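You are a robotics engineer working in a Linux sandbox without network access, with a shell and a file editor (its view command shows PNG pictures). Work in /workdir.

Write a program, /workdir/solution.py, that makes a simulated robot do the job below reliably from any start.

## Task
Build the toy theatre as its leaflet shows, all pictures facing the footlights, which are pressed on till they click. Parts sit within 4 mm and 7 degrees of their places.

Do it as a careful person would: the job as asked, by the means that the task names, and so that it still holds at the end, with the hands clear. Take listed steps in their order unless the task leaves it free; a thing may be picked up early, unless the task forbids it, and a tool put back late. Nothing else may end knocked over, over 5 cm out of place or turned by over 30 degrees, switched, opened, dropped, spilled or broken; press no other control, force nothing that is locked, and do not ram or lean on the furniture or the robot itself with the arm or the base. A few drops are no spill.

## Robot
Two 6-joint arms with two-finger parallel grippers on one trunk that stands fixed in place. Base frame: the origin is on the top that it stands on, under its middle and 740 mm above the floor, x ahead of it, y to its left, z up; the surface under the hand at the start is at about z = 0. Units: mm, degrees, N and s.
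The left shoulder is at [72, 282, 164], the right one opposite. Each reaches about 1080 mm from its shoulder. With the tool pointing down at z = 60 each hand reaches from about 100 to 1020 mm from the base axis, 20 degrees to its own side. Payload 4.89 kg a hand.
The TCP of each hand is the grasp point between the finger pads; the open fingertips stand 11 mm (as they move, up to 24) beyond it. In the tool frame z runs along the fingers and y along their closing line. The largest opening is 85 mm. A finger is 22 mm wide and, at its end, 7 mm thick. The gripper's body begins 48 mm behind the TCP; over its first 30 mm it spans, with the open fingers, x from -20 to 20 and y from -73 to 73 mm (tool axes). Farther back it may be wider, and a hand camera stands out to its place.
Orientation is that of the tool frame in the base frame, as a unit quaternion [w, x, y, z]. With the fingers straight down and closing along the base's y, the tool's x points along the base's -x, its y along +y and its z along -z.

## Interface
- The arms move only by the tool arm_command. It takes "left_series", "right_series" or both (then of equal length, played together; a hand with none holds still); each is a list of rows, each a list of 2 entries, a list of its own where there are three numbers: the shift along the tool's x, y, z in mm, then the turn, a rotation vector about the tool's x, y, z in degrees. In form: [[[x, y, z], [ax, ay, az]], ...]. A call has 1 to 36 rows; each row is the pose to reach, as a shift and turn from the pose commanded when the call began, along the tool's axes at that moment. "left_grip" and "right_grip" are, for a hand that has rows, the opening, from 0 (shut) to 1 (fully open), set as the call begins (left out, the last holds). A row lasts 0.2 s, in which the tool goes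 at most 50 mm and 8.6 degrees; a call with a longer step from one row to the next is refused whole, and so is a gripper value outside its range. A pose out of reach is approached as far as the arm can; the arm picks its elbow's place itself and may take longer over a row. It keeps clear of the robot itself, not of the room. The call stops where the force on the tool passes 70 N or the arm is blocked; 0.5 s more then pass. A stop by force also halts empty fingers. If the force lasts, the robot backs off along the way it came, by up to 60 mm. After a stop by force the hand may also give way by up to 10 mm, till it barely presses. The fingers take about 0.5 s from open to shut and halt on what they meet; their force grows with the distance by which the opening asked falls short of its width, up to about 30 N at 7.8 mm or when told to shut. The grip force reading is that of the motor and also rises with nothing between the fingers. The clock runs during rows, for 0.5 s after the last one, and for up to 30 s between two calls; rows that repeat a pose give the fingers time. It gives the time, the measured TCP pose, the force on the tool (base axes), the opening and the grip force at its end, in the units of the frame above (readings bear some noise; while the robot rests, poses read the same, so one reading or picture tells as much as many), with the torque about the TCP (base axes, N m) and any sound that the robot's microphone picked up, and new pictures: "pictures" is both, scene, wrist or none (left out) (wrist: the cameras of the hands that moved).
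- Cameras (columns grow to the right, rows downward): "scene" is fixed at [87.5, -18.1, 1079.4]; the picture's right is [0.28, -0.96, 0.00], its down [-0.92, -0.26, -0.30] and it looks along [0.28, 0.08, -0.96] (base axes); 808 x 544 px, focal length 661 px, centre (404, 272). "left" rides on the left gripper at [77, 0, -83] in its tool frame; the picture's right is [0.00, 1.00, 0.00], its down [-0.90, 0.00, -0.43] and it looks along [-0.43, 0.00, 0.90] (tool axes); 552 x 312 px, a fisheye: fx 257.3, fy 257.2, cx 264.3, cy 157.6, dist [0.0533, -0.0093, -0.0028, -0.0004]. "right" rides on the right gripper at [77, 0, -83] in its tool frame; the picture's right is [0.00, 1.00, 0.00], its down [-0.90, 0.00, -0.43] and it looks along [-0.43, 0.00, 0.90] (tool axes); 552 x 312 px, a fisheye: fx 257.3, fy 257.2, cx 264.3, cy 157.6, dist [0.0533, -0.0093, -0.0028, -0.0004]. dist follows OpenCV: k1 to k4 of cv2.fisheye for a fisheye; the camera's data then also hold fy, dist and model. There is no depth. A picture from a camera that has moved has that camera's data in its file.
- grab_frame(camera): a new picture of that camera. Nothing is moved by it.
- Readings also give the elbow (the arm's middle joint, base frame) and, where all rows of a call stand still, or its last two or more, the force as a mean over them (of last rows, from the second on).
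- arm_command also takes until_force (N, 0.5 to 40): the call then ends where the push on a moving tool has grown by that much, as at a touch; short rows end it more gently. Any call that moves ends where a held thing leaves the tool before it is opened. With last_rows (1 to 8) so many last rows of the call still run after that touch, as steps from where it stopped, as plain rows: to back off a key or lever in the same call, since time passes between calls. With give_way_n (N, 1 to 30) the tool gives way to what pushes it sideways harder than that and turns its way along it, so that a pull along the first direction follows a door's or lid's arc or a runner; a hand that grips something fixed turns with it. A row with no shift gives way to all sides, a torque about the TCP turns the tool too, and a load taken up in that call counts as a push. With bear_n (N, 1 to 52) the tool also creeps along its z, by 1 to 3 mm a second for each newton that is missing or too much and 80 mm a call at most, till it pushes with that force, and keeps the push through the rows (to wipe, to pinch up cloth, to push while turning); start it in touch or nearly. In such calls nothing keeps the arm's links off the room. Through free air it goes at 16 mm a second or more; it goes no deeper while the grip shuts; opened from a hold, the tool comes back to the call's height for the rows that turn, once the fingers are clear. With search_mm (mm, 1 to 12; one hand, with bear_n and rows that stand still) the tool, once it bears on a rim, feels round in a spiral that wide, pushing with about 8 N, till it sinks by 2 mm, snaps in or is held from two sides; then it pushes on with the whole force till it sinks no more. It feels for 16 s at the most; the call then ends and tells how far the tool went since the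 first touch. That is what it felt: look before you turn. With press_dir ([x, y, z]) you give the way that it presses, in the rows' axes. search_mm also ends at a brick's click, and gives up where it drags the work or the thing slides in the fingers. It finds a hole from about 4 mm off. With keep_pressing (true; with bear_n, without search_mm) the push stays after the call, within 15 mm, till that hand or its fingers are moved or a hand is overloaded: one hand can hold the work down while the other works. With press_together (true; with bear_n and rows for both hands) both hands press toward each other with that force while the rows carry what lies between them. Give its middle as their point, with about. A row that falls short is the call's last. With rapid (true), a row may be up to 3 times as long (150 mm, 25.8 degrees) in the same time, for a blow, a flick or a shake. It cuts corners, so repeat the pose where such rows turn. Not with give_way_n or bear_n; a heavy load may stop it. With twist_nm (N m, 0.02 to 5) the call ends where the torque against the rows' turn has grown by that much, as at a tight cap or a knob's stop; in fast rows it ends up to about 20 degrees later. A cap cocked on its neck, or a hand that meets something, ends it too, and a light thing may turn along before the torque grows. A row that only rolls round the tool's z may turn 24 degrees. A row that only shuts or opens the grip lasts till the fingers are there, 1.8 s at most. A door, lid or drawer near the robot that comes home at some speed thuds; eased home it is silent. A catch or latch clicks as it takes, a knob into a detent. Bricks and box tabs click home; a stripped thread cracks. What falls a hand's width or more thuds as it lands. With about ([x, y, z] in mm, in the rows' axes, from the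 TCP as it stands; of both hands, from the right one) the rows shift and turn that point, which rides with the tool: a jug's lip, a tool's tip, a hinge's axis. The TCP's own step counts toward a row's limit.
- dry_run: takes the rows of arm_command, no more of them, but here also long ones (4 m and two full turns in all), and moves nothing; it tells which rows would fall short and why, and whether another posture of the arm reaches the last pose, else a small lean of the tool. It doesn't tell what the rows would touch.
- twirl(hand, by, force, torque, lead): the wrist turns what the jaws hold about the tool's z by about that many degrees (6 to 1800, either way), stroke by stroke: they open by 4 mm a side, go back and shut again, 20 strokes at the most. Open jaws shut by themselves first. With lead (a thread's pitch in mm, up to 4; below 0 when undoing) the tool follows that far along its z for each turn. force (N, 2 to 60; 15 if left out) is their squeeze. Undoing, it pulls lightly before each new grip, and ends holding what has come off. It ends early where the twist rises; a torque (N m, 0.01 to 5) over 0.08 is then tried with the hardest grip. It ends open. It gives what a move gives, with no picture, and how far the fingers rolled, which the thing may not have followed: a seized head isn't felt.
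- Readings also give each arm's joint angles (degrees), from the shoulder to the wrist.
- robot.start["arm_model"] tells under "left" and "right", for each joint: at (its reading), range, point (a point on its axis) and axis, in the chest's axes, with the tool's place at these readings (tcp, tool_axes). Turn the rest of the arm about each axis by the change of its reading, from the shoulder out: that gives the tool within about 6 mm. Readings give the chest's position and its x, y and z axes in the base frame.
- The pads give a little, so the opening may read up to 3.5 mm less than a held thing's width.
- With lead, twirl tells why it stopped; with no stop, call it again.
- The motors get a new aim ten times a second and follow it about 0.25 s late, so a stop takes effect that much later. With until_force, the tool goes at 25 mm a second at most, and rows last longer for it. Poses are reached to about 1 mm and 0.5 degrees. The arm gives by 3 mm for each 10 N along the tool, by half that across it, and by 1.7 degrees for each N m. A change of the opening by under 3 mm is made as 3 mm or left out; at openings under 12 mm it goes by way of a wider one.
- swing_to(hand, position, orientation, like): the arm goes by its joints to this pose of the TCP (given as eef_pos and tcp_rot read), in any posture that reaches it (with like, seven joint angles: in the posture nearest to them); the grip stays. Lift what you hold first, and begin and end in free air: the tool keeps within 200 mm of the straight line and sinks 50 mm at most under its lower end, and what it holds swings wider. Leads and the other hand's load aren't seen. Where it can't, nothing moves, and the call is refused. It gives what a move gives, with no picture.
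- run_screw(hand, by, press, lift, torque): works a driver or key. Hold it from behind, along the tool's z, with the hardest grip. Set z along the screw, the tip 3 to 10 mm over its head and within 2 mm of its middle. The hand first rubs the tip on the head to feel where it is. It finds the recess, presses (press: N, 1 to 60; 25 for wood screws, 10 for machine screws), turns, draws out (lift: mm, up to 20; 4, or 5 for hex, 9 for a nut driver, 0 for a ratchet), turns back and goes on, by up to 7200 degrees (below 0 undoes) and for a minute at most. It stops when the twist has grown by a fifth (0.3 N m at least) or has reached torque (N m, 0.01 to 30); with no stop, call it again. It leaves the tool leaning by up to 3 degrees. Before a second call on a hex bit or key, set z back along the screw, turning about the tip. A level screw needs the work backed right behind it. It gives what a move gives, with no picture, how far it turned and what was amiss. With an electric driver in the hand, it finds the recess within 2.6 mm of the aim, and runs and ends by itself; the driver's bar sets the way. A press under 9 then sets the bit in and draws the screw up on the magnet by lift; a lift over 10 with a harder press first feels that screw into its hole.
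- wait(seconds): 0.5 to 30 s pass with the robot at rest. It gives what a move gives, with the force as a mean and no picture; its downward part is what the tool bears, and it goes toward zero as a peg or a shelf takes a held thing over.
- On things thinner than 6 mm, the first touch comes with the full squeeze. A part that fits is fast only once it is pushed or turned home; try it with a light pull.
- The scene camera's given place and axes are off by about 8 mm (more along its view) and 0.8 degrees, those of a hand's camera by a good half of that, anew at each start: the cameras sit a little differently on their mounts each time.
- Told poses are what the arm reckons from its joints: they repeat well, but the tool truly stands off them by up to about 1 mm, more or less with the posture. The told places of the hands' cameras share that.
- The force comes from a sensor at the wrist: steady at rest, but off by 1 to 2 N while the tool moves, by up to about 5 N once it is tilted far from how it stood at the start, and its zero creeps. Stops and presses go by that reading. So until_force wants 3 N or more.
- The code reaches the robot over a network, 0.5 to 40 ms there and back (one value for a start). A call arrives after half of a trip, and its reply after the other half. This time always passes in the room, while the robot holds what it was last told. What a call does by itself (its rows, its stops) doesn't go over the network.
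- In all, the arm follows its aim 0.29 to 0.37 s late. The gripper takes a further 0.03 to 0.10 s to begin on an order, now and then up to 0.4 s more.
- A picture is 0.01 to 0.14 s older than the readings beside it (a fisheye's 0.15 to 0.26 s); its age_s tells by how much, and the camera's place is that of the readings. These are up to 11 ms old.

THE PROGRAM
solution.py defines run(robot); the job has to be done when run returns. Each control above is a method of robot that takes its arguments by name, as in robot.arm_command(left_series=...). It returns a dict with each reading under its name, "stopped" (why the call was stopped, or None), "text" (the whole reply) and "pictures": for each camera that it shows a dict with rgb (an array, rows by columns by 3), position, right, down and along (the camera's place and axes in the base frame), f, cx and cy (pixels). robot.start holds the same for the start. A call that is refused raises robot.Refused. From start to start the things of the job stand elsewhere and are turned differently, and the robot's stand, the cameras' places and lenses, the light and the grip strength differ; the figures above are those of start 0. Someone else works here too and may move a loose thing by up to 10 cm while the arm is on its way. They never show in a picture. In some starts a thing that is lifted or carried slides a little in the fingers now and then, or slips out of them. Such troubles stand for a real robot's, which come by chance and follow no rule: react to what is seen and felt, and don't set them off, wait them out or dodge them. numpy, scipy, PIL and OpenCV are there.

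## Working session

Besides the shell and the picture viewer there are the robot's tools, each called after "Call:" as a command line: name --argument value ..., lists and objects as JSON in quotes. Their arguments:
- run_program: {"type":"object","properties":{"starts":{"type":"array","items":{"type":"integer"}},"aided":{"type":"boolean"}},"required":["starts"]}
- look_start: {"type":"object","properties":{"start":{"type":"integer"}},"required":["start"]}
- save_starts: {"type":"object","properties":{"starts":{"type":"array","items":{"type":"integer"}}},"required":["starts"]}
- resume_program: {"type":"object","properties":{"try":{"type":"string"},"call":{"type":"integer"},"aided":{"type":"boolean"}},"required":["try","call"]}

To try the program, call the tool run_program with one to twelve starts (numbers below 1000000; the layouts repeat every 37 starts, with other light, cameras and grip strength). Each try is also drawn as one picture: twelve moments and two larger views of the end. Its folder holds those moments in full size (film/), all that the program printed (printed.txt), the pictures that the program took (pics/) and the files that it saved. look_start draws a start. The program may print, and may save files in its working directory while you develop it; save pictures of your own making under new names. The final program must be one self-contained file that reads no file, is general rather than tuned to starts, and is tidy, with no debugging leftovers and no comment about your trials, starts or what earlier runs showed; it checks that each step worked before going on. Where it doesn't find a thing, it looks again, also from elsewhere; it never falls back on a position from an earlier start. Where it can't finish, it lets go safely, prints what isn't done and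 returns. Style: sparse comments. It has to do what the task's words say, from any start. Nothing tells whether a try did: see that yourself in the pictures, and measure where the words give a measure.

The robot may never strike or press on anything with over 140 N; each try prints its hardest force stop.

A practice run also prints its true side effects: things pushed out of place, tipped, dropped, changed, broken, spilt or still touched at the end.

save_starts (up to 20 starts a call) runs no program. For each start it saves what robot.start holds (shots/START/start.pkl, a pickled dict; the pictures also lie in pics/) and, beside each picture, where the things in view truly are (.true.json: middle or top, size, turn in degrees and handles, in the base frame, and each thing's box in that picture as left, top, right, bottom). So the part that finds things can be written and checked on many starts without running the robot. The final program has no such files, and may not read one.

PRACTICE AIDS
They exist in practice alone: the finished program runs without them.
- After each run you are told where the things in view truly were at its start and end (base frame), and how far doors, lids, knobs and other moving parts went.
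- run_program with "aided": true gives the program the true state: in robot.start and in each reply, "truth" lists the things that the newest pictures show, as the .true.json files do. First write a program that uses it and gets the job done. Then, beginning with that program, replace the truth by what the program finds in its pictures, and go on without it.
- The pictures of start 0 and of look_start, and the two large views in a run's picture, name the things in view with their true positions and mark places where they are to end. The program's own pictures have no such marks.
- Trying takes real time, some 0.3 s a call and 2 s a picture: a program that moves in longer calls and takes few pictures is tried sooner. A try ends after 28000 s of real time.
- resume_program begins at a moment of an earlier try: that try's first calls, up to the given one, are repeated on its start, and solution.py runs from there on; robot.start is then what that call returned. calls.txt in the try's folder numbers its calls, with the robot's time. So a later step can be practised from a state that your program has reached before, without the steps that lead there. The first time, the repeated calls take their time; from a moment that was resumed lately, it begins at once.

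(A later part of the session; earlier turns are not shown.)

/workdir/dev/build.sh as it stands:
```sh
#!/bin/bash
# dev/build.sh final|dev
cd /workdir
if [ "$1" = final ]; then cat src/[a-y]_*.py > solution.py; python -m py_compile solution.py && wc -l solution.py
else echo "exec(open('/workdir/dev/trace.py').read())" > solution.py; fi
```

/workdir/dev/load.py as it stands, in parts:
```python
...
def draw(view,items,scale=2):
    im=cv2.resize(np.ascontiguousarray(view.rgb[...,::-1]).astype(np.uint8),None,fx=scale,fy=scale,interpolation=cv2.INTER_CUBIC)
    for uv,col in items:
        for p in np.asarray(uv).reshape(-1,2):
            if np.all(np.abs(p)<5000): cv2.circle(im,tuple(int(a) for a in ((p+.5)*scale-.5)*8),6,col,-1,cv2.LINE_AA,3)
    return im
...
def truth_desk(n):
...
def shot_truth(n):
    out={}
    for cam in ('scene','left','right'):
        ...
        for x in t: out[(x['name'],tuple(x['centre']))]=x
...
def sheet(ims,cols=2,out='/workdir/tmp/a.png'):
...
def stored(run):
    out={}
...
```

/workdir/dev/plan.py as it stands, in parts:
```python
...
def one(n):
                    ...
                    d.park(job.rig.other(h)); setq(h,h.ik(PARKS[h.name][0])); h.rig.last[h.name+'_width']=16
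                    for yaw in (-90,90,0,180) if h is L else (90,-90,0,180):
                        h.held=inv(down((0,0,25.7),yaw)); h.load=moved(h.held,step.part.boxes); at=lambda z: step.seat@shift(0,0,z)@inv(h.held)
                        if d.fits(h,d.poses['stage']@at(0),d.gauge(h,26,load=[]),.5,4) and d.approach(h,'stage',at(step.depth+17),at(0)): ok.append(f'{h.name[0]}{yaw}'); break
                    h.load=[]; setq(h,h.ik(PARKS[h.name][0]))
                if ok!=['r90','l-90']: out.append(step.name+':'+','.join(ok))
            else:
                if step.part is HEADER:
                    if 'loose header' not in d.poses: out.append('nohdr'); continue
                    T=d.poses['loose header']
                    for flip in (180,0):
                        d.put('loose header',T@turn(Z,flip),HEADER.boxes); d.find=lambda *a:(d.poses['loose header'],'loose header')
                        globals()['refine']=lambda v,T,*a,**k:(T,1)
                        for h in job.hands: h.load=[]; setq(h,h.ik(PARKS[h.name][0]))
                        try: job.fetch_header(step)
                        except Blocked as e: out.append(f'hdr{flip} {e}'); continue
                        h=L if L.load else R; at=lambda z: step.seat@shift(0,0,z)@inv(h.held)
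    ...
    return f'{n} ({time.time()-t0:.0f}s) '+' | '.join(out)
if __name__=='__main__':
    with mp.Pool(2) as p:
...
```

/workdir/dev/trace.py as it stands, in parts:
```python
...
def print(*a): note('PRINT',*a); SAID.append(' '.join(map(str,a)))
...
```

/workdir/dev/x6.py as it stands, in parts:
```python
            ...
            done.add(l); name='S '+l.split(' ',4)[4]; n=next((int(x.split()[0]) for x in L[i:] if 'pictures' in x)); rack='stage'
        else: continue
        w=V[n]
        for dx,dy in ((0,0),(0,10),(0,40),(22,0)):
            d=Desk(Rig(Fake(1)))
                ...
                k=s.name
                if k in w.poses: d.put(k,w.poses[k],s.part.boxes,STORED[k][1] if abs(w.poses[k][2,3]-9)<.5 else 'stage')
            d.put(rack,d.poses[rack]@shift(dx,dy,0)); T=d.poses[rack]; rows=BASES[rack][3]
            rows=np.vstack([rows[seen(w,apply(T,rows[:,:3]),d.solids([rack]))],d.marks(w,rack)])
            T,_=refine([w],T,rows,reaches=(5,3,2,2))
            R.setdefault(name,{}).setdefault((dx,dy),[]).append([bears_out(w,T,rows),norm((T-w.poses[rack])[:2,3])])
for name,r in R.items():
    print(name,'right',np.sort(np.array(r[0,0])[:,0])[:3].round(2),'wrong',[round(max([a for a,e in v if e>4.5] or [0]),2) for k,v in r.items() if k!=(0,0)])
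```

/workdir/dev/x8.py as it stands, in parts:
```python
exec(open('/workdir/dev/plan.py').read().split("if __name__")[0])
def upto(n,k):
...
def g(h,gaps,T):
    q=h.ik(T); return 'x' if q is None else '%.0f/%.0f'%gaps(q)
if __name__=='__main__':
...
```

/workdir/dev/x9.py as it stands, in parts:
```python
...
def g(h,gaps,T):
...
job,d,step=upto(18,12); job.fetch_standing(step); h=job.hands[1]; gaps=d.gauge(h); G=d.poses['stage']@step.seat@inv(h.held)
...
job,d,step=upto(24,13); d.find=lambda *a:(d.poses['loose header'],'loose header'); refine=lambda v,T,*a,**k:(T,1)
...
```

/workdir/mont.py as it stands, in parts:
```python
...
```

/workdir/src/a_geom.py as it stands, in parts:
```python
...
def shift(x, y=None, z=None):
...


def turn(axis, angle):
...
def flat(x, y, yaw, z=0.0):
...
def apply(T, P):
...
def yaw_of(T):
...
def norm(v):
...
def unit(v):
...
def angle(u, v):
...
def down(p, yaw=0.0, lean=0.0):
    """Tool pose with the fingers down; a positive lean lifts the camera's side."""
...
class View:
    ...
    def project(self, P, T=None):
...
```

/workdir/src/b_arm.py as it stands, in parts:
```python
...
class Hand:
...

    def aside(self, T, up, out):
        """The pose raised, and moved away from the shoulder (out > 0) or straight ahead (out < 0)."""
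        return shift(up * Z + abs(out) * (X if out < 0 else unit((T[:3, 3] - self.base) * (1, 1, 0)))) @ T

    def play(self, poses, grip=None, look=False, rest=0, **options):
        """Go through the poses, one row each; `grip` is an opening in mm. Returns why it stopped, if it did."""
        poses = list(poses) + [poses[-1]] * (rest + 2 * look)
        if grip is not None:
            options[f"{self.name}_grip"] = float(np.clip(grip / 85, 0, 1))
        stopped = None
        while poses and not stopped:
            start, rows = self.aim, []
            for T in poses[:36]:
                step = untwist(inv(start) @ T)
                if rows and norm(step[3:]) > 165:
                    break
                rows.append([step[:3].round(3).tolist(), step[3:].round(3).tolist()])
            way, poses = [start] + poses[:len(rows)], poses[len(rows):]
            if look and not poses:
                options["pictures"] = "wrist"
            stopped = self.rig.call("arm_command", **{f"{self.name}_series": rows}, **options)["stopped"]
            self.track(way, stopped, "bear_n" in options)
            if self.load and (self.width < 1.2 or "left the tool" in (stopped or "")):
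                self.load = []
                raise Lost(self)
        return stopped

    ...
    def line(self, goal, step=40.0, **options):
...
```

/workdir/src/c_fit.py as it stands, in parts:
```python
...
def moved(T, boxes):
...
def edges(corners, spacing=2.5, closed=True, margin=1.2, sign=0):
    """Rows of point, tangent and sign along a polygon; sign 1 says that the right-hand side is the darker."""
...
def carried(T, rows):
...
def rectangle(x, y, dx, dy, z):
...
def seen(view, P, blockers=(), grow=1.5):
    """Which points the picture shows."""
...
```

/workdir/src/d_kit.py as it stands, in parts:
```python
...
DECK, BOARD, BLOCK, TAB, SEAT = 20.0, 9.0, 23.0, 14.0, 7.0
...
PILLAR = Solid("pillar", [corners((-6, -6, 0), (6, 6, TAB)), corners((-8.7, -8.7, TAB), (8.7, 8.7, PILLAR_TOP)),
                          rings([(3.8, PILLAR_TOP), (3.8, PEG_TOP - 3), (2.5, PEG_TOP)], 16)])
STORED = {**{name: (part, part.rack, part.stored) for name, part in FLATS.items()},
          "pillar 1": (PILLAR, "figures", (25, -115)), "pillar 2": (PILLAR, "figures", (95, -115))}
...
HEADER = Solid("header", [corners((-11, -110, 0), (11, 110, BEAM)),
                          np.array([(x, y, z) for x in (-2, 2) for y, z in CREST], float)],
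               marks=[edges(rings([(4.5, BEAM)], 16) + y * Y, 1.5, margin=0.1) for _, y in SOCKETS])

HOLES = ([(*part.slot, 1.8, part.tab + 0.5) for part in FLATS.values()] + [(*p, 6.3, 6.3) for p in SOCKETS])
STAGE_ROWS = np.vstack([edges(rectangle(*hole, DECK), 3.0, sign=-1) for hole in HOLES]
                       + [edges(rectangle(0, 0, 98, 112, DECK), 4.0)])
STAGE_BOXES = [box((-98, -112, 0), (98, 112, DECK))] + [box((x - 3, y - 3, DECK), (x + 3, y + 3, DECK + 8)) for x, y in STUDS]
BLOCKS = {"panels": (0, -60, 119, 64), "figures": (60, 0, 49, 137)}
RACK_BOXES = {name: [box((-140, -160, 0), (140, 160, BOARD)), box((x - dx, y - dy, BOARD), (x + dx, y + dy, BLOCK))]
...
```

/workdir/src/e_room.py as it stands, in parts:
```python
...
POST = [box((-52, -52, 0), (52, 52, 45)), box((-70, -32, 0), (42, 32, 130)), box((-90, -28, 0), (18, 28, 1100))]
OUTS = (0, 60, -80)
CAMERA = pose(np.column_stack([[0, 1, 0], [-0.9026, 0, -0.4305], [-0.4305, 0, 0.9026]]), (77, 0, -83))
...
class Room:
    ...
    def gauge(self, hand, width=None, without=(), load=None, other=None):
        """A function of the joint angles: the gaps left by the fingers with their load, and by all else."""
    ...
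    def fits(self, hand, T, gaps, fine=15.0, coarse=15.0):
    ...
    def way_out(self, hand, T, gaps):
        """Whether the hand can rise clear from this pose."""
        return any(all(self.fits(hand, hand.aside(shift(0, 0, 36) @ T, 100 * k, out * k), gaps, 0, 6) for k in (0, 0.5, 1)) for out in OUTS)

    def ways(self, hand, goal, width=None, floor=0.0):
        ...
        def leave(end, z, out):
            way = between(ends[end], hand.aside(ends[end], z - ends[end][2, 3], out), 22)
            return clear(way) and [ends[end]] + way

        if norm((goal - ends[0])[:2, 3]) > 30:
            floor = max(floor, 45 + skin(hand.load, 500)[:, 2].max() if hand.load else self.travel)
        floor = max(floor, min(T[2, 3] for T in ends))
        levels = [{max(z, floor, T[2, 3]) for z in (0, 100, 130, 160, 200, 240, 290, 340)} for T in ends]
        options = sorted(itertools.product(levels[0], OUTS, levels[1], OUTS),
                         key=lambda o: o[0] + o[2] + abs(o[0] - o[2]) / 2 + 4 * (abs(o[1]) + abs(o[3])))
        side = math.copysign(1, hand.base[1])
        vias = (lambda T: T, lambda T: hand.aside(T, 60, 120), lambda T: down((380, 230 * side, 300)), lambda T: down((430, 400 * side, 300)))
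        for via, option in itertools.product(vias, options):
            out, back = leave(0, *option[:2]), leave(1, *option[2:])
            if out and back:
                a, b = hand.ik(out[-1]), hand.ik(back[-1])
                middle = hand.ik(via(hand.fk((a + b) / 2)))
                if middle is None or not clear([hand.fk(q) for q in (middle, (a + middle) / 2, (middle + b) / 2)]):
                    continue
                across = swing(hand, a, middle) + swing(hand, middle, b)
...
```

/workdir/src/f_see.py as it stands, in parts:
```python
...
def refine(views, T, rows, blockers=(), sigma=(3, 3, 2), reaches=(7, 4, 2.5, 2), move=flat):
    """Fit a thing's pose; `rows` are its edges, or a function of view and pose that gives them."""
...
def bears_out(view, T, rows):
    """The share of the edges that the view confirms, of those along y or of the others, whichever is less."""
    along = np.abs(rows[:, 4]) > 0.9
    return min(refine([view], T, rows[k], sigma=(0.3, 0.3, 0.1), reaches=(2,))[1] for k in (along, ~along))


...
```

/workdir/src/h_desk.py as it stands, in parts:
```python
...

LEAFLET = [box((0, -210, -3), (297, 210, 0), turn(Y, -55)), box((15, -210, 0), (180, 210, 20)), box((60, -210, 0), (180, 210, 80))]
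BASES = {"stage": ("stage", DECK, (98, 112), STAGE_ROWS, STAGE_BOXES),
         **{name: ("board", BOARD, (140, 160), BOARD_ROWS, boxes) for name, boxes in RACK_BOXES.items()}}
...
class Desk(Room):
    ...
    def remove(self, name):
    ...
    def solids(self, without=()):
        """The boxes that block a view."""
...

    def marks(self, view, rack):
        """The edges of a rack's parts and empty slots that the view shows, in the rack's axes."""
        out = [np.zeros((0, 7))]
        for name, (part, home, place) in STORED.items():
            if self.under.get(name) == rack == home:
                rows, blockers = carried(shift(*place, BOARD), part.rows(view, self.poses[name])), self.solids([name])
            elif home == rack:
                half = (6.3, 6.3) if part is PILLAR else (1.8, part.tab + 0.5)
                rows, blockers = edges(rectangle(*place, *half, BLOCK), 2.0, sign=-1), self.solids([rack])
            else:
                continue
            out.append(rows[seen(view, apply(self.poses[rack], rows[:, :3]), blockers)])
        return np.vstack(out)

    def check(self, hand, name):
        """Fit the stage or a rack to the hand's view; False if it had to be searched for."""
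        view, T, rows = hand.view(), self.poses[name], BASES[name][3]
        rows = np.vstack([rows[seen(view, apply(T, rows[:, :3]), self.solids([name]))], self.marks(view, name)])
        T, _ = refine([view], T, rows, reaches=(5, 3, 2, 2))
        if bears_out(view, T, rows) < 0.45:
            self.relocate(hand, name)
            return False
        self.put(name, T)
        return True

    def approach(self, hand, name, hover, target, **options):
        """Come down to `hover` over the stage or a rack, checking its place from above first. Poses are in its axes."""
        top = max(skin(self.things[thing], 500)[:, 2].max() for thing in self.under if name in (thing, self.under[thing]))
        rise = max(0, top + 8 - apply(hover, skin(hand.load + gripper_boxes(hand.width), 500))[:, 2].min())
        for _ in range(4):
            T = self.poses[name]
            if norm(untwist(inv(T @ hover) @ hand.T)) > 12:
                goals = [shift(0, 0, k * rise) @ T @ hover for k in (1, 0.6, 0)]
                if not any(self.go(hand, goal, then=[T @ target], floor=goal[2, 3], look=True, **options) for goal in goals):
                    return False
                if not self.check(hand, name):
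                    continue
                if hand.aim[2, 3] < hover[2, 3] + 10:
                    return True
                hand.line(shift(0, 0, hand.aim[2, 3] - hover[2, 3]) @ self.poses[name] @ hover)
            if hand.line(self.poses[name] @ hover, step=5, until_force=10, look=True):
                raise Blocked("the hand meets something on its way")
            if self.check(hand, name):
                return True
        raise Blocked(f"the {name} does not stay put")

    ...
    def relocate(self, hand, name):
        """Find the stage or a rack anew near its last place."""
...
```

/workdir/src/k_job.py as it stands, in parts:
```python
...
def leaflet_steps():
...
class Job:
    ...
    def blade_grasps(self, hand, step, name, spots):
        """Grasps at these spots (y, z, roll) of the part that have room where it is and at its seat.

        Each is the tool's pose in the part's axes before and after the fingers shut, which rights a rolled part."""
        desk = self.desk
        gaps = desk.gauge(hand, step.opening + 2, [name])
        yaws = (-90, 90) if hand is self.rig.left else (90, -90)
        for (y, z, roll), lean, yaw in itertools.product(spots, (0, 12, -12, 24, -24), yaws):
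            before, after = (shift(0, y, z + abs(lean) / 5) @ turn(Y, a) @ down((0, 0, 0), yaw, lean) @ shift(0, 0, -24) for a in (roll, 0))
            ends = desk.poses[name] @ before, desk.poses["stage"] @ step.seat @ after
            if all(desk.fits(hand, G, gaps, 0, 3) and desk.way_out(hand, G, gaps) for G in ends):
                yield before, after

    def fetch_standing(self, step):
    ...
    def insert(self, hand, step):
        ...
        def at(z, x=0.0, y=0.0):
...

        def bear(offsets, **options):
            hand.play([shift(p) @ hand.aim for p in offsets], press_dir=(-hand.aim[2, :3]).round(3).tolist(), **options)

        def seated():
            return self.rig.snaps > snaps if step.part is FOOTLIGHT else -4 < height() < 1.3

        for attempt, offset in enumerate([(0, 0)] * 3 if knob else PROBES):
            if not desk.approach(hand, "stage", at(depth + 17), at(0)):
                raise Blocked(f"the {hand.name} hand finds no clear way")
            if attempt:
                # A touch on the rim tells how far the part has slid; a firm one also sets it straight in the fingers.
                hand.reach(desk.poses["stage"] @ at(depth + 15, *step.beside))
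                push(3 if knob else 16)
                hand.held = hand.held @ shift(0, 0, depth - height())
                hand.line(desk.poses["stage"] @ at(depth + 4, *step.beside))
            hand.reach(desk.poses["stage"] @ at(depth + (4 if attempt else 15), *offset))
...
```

View /workdir/tmp/a.png

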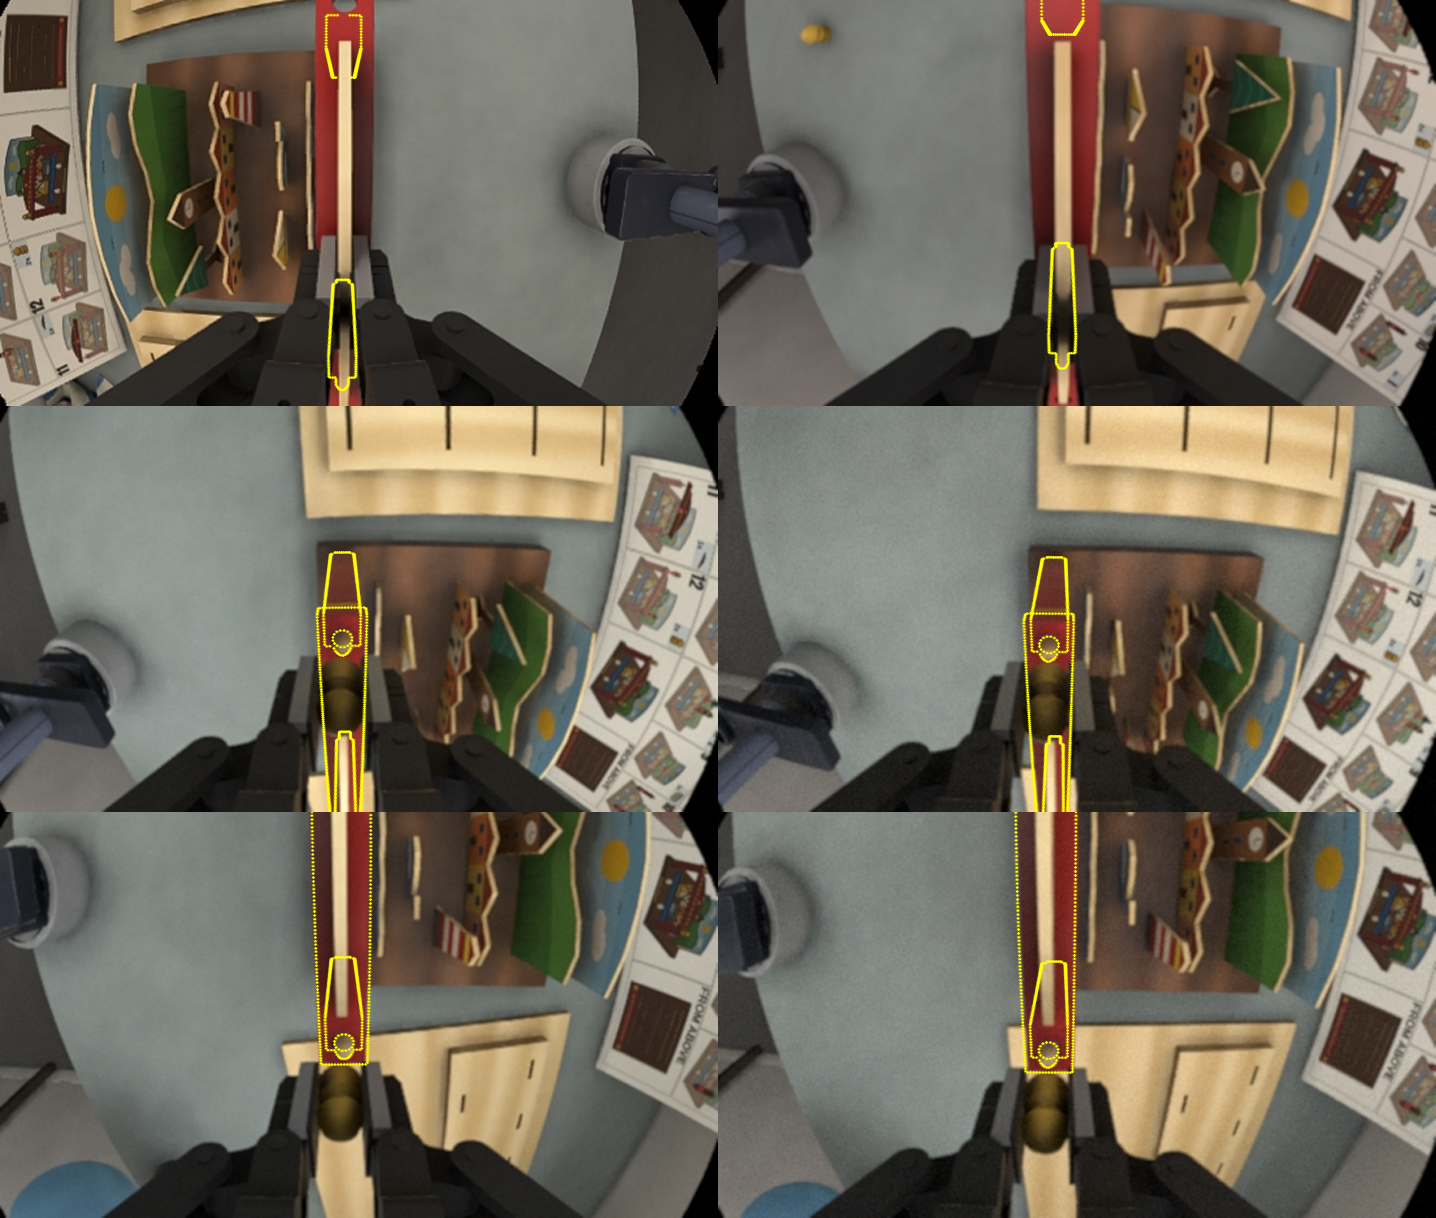

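```bash
cd /workdir; python - <<'E'
p='src/h_desk.py'; s=open(p).read()
a=s.index('    def marks(self'); b=s.index('        T, _ = refine([view], T, rows, reaches=(5, 3, 2, 2))')
s=s[:a]+'''    def marks(self, view, base):
        """The edges that the view shows of the stage or a rack and of the parts on it, in its axes."""
        T, groups = self.poses[base], [(base, BASES[base][3])]
        groups += [(base, rows) for name, rows in RACK_HOLES.items() if STORED[name][1] == base != self.under.get(name)]
        groups += [(name, carried(inv(T) @ self.poses[name], part.rows(view, self.poses[name]))[::3 if base == "stage" else 1])
                   for name, part in PARTS.items() if self.under.get(name) == base]
        return np.vstack([rows[seen(view, apply(T, rows[:, :3]), self.solids([name]))] for name, rows in groups])

    def check(self, hand, name):
        """Fit the stage or a rack to the hand's view; False if it had to be searched for."""
        view, T = hand.view(), self.poses[name]
        rows = self.marks(view, name)
'''+s[b:]
open(p,'w').write(s)
p='src/d_kit.py'; s=open(p).read()
s=s.replace('''
HOLES = (''','''PARTS = {**{name: part for name, (part, _, _) in STORED.items()}, "header": HEADER}

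HOLES = (''')
s=s.replace('''BLOCKS = {''','''RACK_HOLES = {name: edges(rectangle(*place, *((6.3, 6.3) if part is PILLAR else (1.8, part.tab + 0.5)), BLOCK), 2.0, sign=-1)
              for name, (part, _, place) in STORED.items()}
BLOCKS = {''')
open(p,'w').write(s)
p='dev/x6.py'; s=open(p).read()
s=s.replace("rows=np.vstack([rows[seen(w,apply(T,rows[:,:3]),d.solids([rack]))],d.marks(w,rack)])","T0=refine([w],T,rows,d.solids([rack]),reaches=(5,3,2,2))[0]; rows=d.marks(w,rack)")
s=s.replace("STORED[k][1] if abs","STORED[k][1] if k in STORED and abs").replace("        else: continue\n","        else: continue\n        if rack!='stage': continue\n")
s=s.replace("norm((T-w.poses[rack])[:2,3])])","norm((T-w.poses[rack])[:2,3]),*((T-T0)@next(s.seat for s in leaflet_steps() if s.name==name[2:]))[:2,3]])").replace("for a,e in v","for a,e,*_ in v").replace("if k!=(0,0)])","if k!=(0,0)],np.array(r[0,0])[:,2:].mean(0).round(1),np.abs(r[0,0])[:,2:].max(0).round(1))")
open(p,'w').write(s)
E
python dev/x6.py | sed 's/np.float64//g'
```

```text
S footlight 1 right [0.81 0.84 0.85] wrong [0.22, 0.23, 0.39] [0. 0.] [0. 0.]
S footlight 2 right [0.95 0.97 0.98] wrong [0.24, 0.17, 0.39] [0. 0.] [0. 0.]
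S waves right [0.64 0.76 0.8 ] wrong [0.18, 0.23, 0.37] [0. 0.] [0. 0.]
S whale right [0.92 0.94 0.95] wrong [0.16, 0.12, 0.36] [ 0. -0.] [0. 0.]
S boat right [0.59 0.6  0.71] wrong [0.54, 0.35, 0.33] [ 0. -0.] [0.  0.1]
S houses right [0.51 0.67 0.68] wrong [0.24, 0.23, 0.23] [ 0. -0.] [0.  0.1]
S lighthouse right [0.8  0.81 0.81] wrong [0.25, 0.19, 0.31] [ 0. -0.] [0.1 0. ]
S hills right [0.65 0.68 0.76] wrong [0.33, 0.28, 0.29] [ 0. -0.] [0.  0.2]
S clock tower right [0.65 0.66 0.76] wrong [0.24, 0.29, 0.25] [0. 0.] [0.  0.5]
S fir tree right [0.67 0.67 0.68] wrong [0.51, 0.32, 0.23] [0. 0.] [0.1 0.1]
S sky right [0.67 0.68 0.69] wrong [0.24, 0.29, 0.14] [0.  0.1] [0.1 0.8]
S pillar 1 right [0.69 0.74 0.77] wrong [0.28, 0.28, 0.31] [-0.1  0. ] [0.2 0.1]
S pillar 2 right [0.43 0.59 0.68] wrong [0.29, 0.36, 0.36] [0.2 0. ] [0.5 0.1]
S header right [0.23 0.42 0.55] wrong [0.41, 0.32, 0.43] [0.4 0. ] [3.1 1.1]
S finial 1 right [0.53 0.54 0.64] wrong [0.59, 0.25, 0.49] [-0.1  0. ] [0.2 0.2]
S finial 2 right [0.62 0.65 0.72] wrong [0.27, 0.32, 0.42] [0.3 0.1] [1.5 0.2]
```

```bash
cd /workdir; python - <<'E'
p='src/h_desk.py'; s=open(p).read()
s=s.replace('''part.rows(view, self.poses[name]))[::3 if base == "stage" else 1])
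                   for name, part in PARTS.items() if self.under.get(name) == base]''','''part.rows(view, self.poses[name])))
                   for name, part in PARTS.items() if self.under.get(name) == base and not (base == "stage" and name in FLATS)]''')
a=s.index('                goals = [shift(0, 0, k * rise)'); b=s.index('            if hand.line(self.poses[name] @ hover')
s=s[:a]+'''                goals = [shift(x, 0, k * rise) @ T @ hover for x, k in ((40, 1), (0, 1), (0, 0.6), (0, 0))[name != "stage":]]
                if not any(self.go(hand, goal, then=[T @ target], floor=goal[2, 3], look=True, **options) for goal in goals):
                    return False
                if not self.check(hand, name):
                    continue
                hand.line(shift(0, 0, hand.aim[2, 3] - hover[2, 3]) @ self.poses[name] @ hover, step=20)
'''+s[b:]
open(p,'w').write(s)
p='src/f_see.py'; s=open(p).read()
s=s.replace('''    return min(refine([view], T, rows[k], sigma=(0.3, 0.3, 0.1), reaches=(2,))[1] for k in (along, ~along))''','''    return min((refine([view], T, rows[k], sigma=(0.3, 0.3, 0.1), reaches=(2,))[1] for k in (along, ~along) if k.sum() > 15), default=0)''')
open(p,'w').write(s)
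p='src/k_job.py'; s=open(p).read()
s=s.replace('''            if not desk.approach(hand, "stage", at(depth + 17), at(0)):''','''            if attempt == 2 and not knob:
                desk.relocate(hand, "stage")
            if not desk.approach(hand, "stage", at(depth + 17), at(0)):''')
open(p,'w').write(s)
E
python dev/x6.py | sed 's/np.float64//g' | tail -6
cat >> dev/x9.py <<'E'
print(h.limits[5],[(g(h,d.gauge(h,load=[]),h.aside(A,100*k,o*k))) for o in OUTS for k in(0,.5,1)])
E
python dev/x9.py | tail -1
```

```text
S sky right [0.96 0.96 0.98] wrong [0.29, 0.11, 0.12] [0. 0.] [0. 0.]
S pillar 1 right [0.93 0.93 0.93] wrong [0.88, 0.65, 0.28] [0. 0.] [0. 0.]
S pillar 2 right [0.9  0.9  0.94] wrong [0.1, 0.36, 0.8] [0. 0.] [0. 0.]
S header right [0.95 0.96 0.96] wrong [0.52, 0.79, 0.52] [0. 0.] [0. 0.]
S finial 1 right [0.74 0.76 0.89] wrong [0.8, 0.25, 0.41] [0. 0.] [0.4 0.3]
S finial 2 right [0.88 0.92 0.93] wrong [0.11, 0.26, 0.54] [0.3 0.1] [1.6 0.3]
[-172.  172.] ['47/53', '97/62', '146/72', '47/53', 'x', 'x', '47/53', '96/96', 'x']
```

```bash
cd /workdir; python - <<'E'
p='src/k_job.py'; s=open(p).read()
s=s.replace('''            if all(desk.fits(hand, G, gaps, 0, 3) and desk.way_out(hand, G, gaps) for G in ends):
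                yield before, after
''','''            if all(desk.fits(hand, G, gaps, 0, 3) for G in ends):
                loaded = desk.gauge(hand, step.opening, [name], load=moved(inv(after), step.part.boxes))
                if all(desk.way_out(hand, G, loaded) for G in ends):
                    yield before, after
''')
open(p,'w').write(s)
E
sed -i 's/bears_out(view, T, rows) < 0.45/bears_out(view, T, rows) < 0.5/' src/h_desk.py
OMP_NUM_THREADS=1 timeout 560 python dev/plan.py | grep -v ") $" | grep -i "way\|no hand\|relay\|24"; dev/build.sh dev
```

```text
4 (8s) hdr180 no hand can take it where it lies | hdr0 no hand can take it where it lies
18 (27s) waves:l-90/24 | relay | pillar 1:l-90/0 | hdr180:l/24 | hdr0:l/24 | finial 1:l-90
24 (6s) hdr180:r/20 | hdr0:r/20
26 (13s) hdr180 no hand can take it where it lies | hdr0 no hand can take it where it lies
29 (9s) waves:l-90/24 | relay | pillar 1:l-90/0 | hdr180:r/12 | hdr0:r/12
```

```bash
cd /workdir; cat > dev/x9.py <<'E'
exec(open('/workdir/dev/plan.py').read().split("if __name__")[0])
def upto(n,k):
    job=truth_desk(n); d=job.desk
    for s in job.todo[:k]: d.remove(s.name); d.put(s.name,d.poses['stage']@s.seat,s.part.boxes,'stage')
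    return job,d,job.todo[k]
def g(h,gaps,T):
    q=h.ik(T); return 'x' if q is None else '%.0f/%.0f'%gaps(q)
for n in (26,4,18):
    job,d,step=upto(n,13); T=d.poses['loose header']; print(n,T[:3,3].round(),round(yaw_of(T)),round(angle(T[:3,2],Z))); h=job.hands[1]
    for roll,lean,yaw in itertools.product((0,) if n!=4 else (10,17,-10,-17),(0,12,-12,24,-24) if n!=4 else (0,),(90,-90)):
        before,after=(shift(0,0,11+abs(roll)/4+abs(lean)/5)@turn(Y,a)@down((0,0,0),yaw,lean)@shift(0,0,-24) for a in(roll,0))
        gaps=d.gauge(h,18,['loose header']); ld=d.gauge(h,16,['loose header'],load=moved(inv(after),HEADER.boxes))
        if d.fits(h,T@before,gaps,0,3): print('  ',roll,lean,yaw,g(h,gaps,T@before),[g(h,ld,h.aside(shift(0,0,36)@T@before,100*k,o*k)) for o in OUTS for k in(0,.5,1)],d.way_out(h,d.poses['stage']@step.seat@after,ld))
E
python dev/x9.py | tr -d "',"
```

```text
26 [ 236. -343.    9.] -69 0
   0 12 90 11/7 [32/4 76/6 124/-9 32/4 72/35 122/48 32/4 72/43 122/68] True
   0 -12 -90 11/37 [32/4 76/6 124/-9 32/4 72/35 122/48 32/4 72/43 122/71] True
   0 24 90 11/38 [32/4 76/6 124/-5 32/4 72/35 122/53 32/4 72/43 122/64] True
   0 -24 -90 11/48 [32/4 76/6 124/-5 32/4 72/35 122/53 32/4 72/43 122/75] True
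4 [ 679. -203.    0.] -8 0
   -10 0 90 10/4 [-8/4 4/4 20/4 -8/4 -9/-24 -37/-52 -8/4 -20/-36 -60/-76] True
   -10 0 -90 10/4 [-8/4 4/4 20/4 -8/4 -9/-24 -37/-52 -8/4 -20/-36 -60/-76] True
   -17 0 90 10/15 [-8/15 3/15 18/15 -8/15 -10/-13 -39/-41 -8/15 -22/-25 -62/-65] True
   -17 0 -90 10/5 [-8/5 3/8 18/15 -8/5 -10/-13 -39/-41 -8/5 -22/-25 -62/-65] True
18 [ 228. -294.    9.] -179 0
   0 12 -90 11/24 [36/24 86/16 132/12 36/24 77/17 122/15 36/24 73/36 122/47] False
   0 -12 90 11/24 [36/24 86/16 132/12 36/24 77/17 122/15 36/24 73/36 122/47] False
   0 24 -90 11/32 [36/11 86/-8 132/-19 36/11 77/8 122/10 36/11 73/18 122/29] False
   0 -24 90 11/32 [36/11 86/-8 132/-19 36/11 77/8 122/10 36/11 73/18 122/29] False
```

```bash
cd /workdir; cat > dev/x4.py <<'E'
exec(open('/workdir/dev/load.py').read())
V=stored('014_start4'); print(fmt(V[max(V)].poses['leaflet']) if 0 else V[max(V)].poses['leaflet'][:3,3]); ims=[]
T=flat(679,-203,-8)
for n,v in V.items():
    if n<23 and seen(v,apply(T,[(0,0,20),(0,80,10)])).all(): ims.append((norm(v.T[:3,3]-T[:3,3]),draw(v,[(v.project(apply(T,HEADER.rows(v,T)[::4,:3])),(0,255,255))],1.5)))
sheet([i for _,i in sorted(ims,key=lambda x:x[0])[:2]],2)
for n in (4,9,31): print([ (x['centre'],x['yaw']) for x in shot_truth(n) if 'header' in x['name']][:1])
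E
rm -f tmp/a.png; python dev/x4.py
```

```text
[553. 101.   0.]Traceback (most recent call last):
  File "/workdir/dev/x4.py", line 6, in <module>
    sheet([i for _,i in sorted(ims,key=lambda x:x[0])[:2]],2)
    ~~~~~^^^^^^^^^^^^^^^^^^^^^^^^^^^^^^^^^^^^^^^^^^^^^^^^^^^^
  File "<string>", line 74, in sheet
ValueError: max() iterable argument is empty
```

View /workdir/tmp/a.png

```text
The path /workdir/tmp/a.png does not exist. Please provide a valid path.
```

```bash
cd /workdir; sed -i 's/seen(v,apply(T,\[(0,0,20),(0,80,10)\])).all()/in_picture(v,v.project(apply(T,[(0,0,20),(0,80,10)]))).all()/' dev/x4.py; python dev/x4.py; grep -m2 leads runs/014_start4/calls.log
```

```text
[553. 101.   0.]
[([679.0, -203.0, 21.0], -98.0)]
[([532.0, -365.0, 27.0], 66.0)]
[([564.0, -297.0, 26.0], 50.0)]
# leads fo:(180,182)0.53,(258,382)0.50,(614,544)0.48,(566,334)0.30,(596,448)0.25,(702,574)0.23,(624,422)0.20 fi:(466,208)0.83,(186,474)0.82,(484,-374)0.16 he:(675,-207)0.49
```

View /workdir/tmp/a.png

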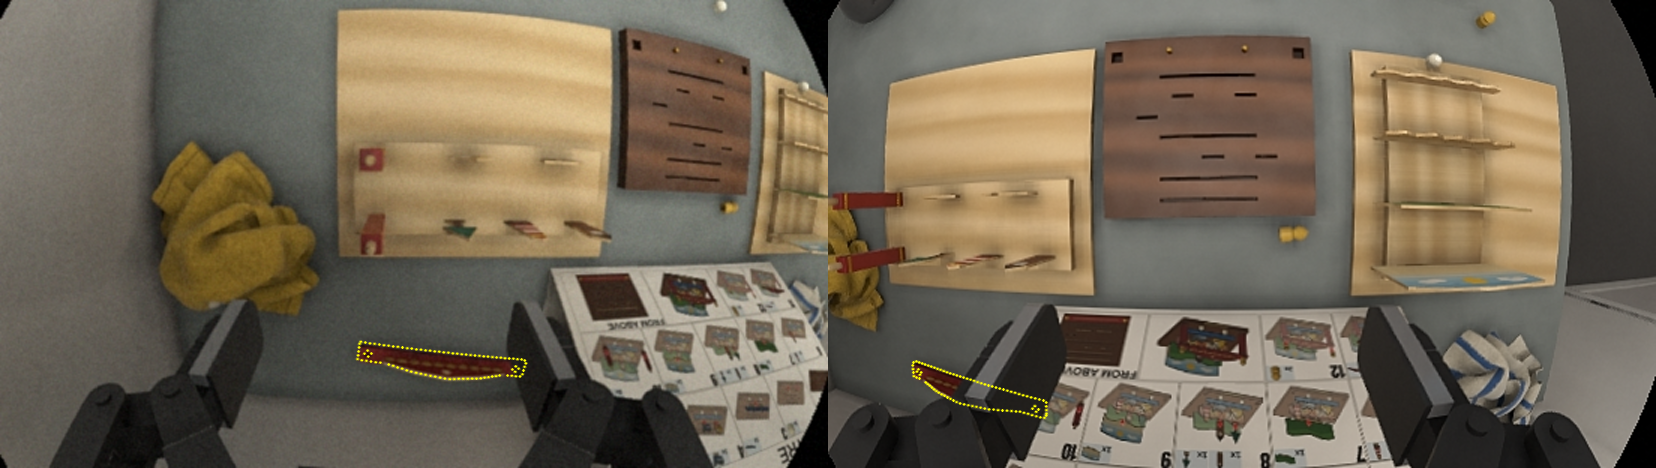

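```bash
cd /workdir; python - <<'E'
p='src/b_arm.py'; s=open(p).read()
a=s.index('    def aside(self'); b=s.index('    def play(self')
s=s[:a]+'''    def aside(self, T, up, out, ahead):
        """The pose raised, moved away from the shoulder, and moved ahead."""
        return shift(up * Z + out * unit((T[:3, 3] - self.base) * (1, 1, 0)) + ahead * X) @ T

'''+s[b:]
open(p,'w').write(s)
p='src/e_room.py'; s=open(p).read()
s=s.replace("OUTS = (0, 60, -80)","OUTS = ((0, 0), (60, 0), (0, 80), (-90, 0))")
s=s.replace('''        return any(all(self.fits(hand, hand.aside(shift(0, 0, 36) @ T, 100 * k, out * k), gaps, 0, 6) for k in (0, 0.5, 1)) for out in OUTS)''','''        return any(all(self.fits(hand, hand.aside(T, 36 + 100 * k, *np.multiply(out, k)), gaps, 0, 2) for k in (0, 0.5, 1)) for out in OUTS)''')
s=s.replace("z - ends[end][2, 3], out), 22)","z - ends[end][2, 3], *out), 22)").replace("hand.aside(T, 60, 120)","hand.aside(T, 60, 120, 0)").replace("4 * (abs(o[1]) + abs(o[3]))","4 * (norm(o[1]) + norm(o[3]))")
open(p,'w').write(s)
p='src/h_desk.py'; s=open(p).read()
s=s.replace("box((15, -210, 0), (180, 210, 20)), box((60, -210, 0), (180, 210, 80))]","box((15, -185, 0), (180, 185, 20)), box((60, -185, 0), (180, 185, 80))]")
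open(p,'w').write(s)
E
OMP_NUM_THREADS=1 timeout 560 python dev/plan.py 4 26 24 18 9 31 0 36| grep -v ") $"
```

```text
4 (14s) hdr180:r/10 | hdr180 noway | hdr0:r/10 | hdr0 noway
26 (7s) hdr180:r/12 | hdr0:r/12
24 (6s) hdr180:r/20 | hdr0:r/20
18 (8s) waves:l-90/24 | relay | pillar 1:l-90/0 | hdr180:r/12 | hdr0:r/12 | finial 1:l-90
31 (15s) hdr180 noway | hdr0 noway
36 (7s) hdr180:r/12 | hdr0:r/12
```

```bash
cd /workdir && wc -l src/*.py && cat dev/build.sh
```

```text
  145 src/a_geom.py
  197 src/b_arm.py
  136 src/c_fit.py
  103 src/d_kit.py
  186 src/e_room.py
   44 src/f_see.py
  176 src/g_find.py
  327 src/h_desk.py
   67 src/i_grasp.py
  295 src/k_job.py
 1676 total
#!/bin/bash
# dev/build.sh final|dev
cd /workdir
if [ "$1" = final ]; then cat src/[a-y]_*.py > solution.py; python -m py_compile solution.py && wc -l solution.py
else echo "exec(open('/workdir/dev/trace.py').read())" > solution.py; fi
```

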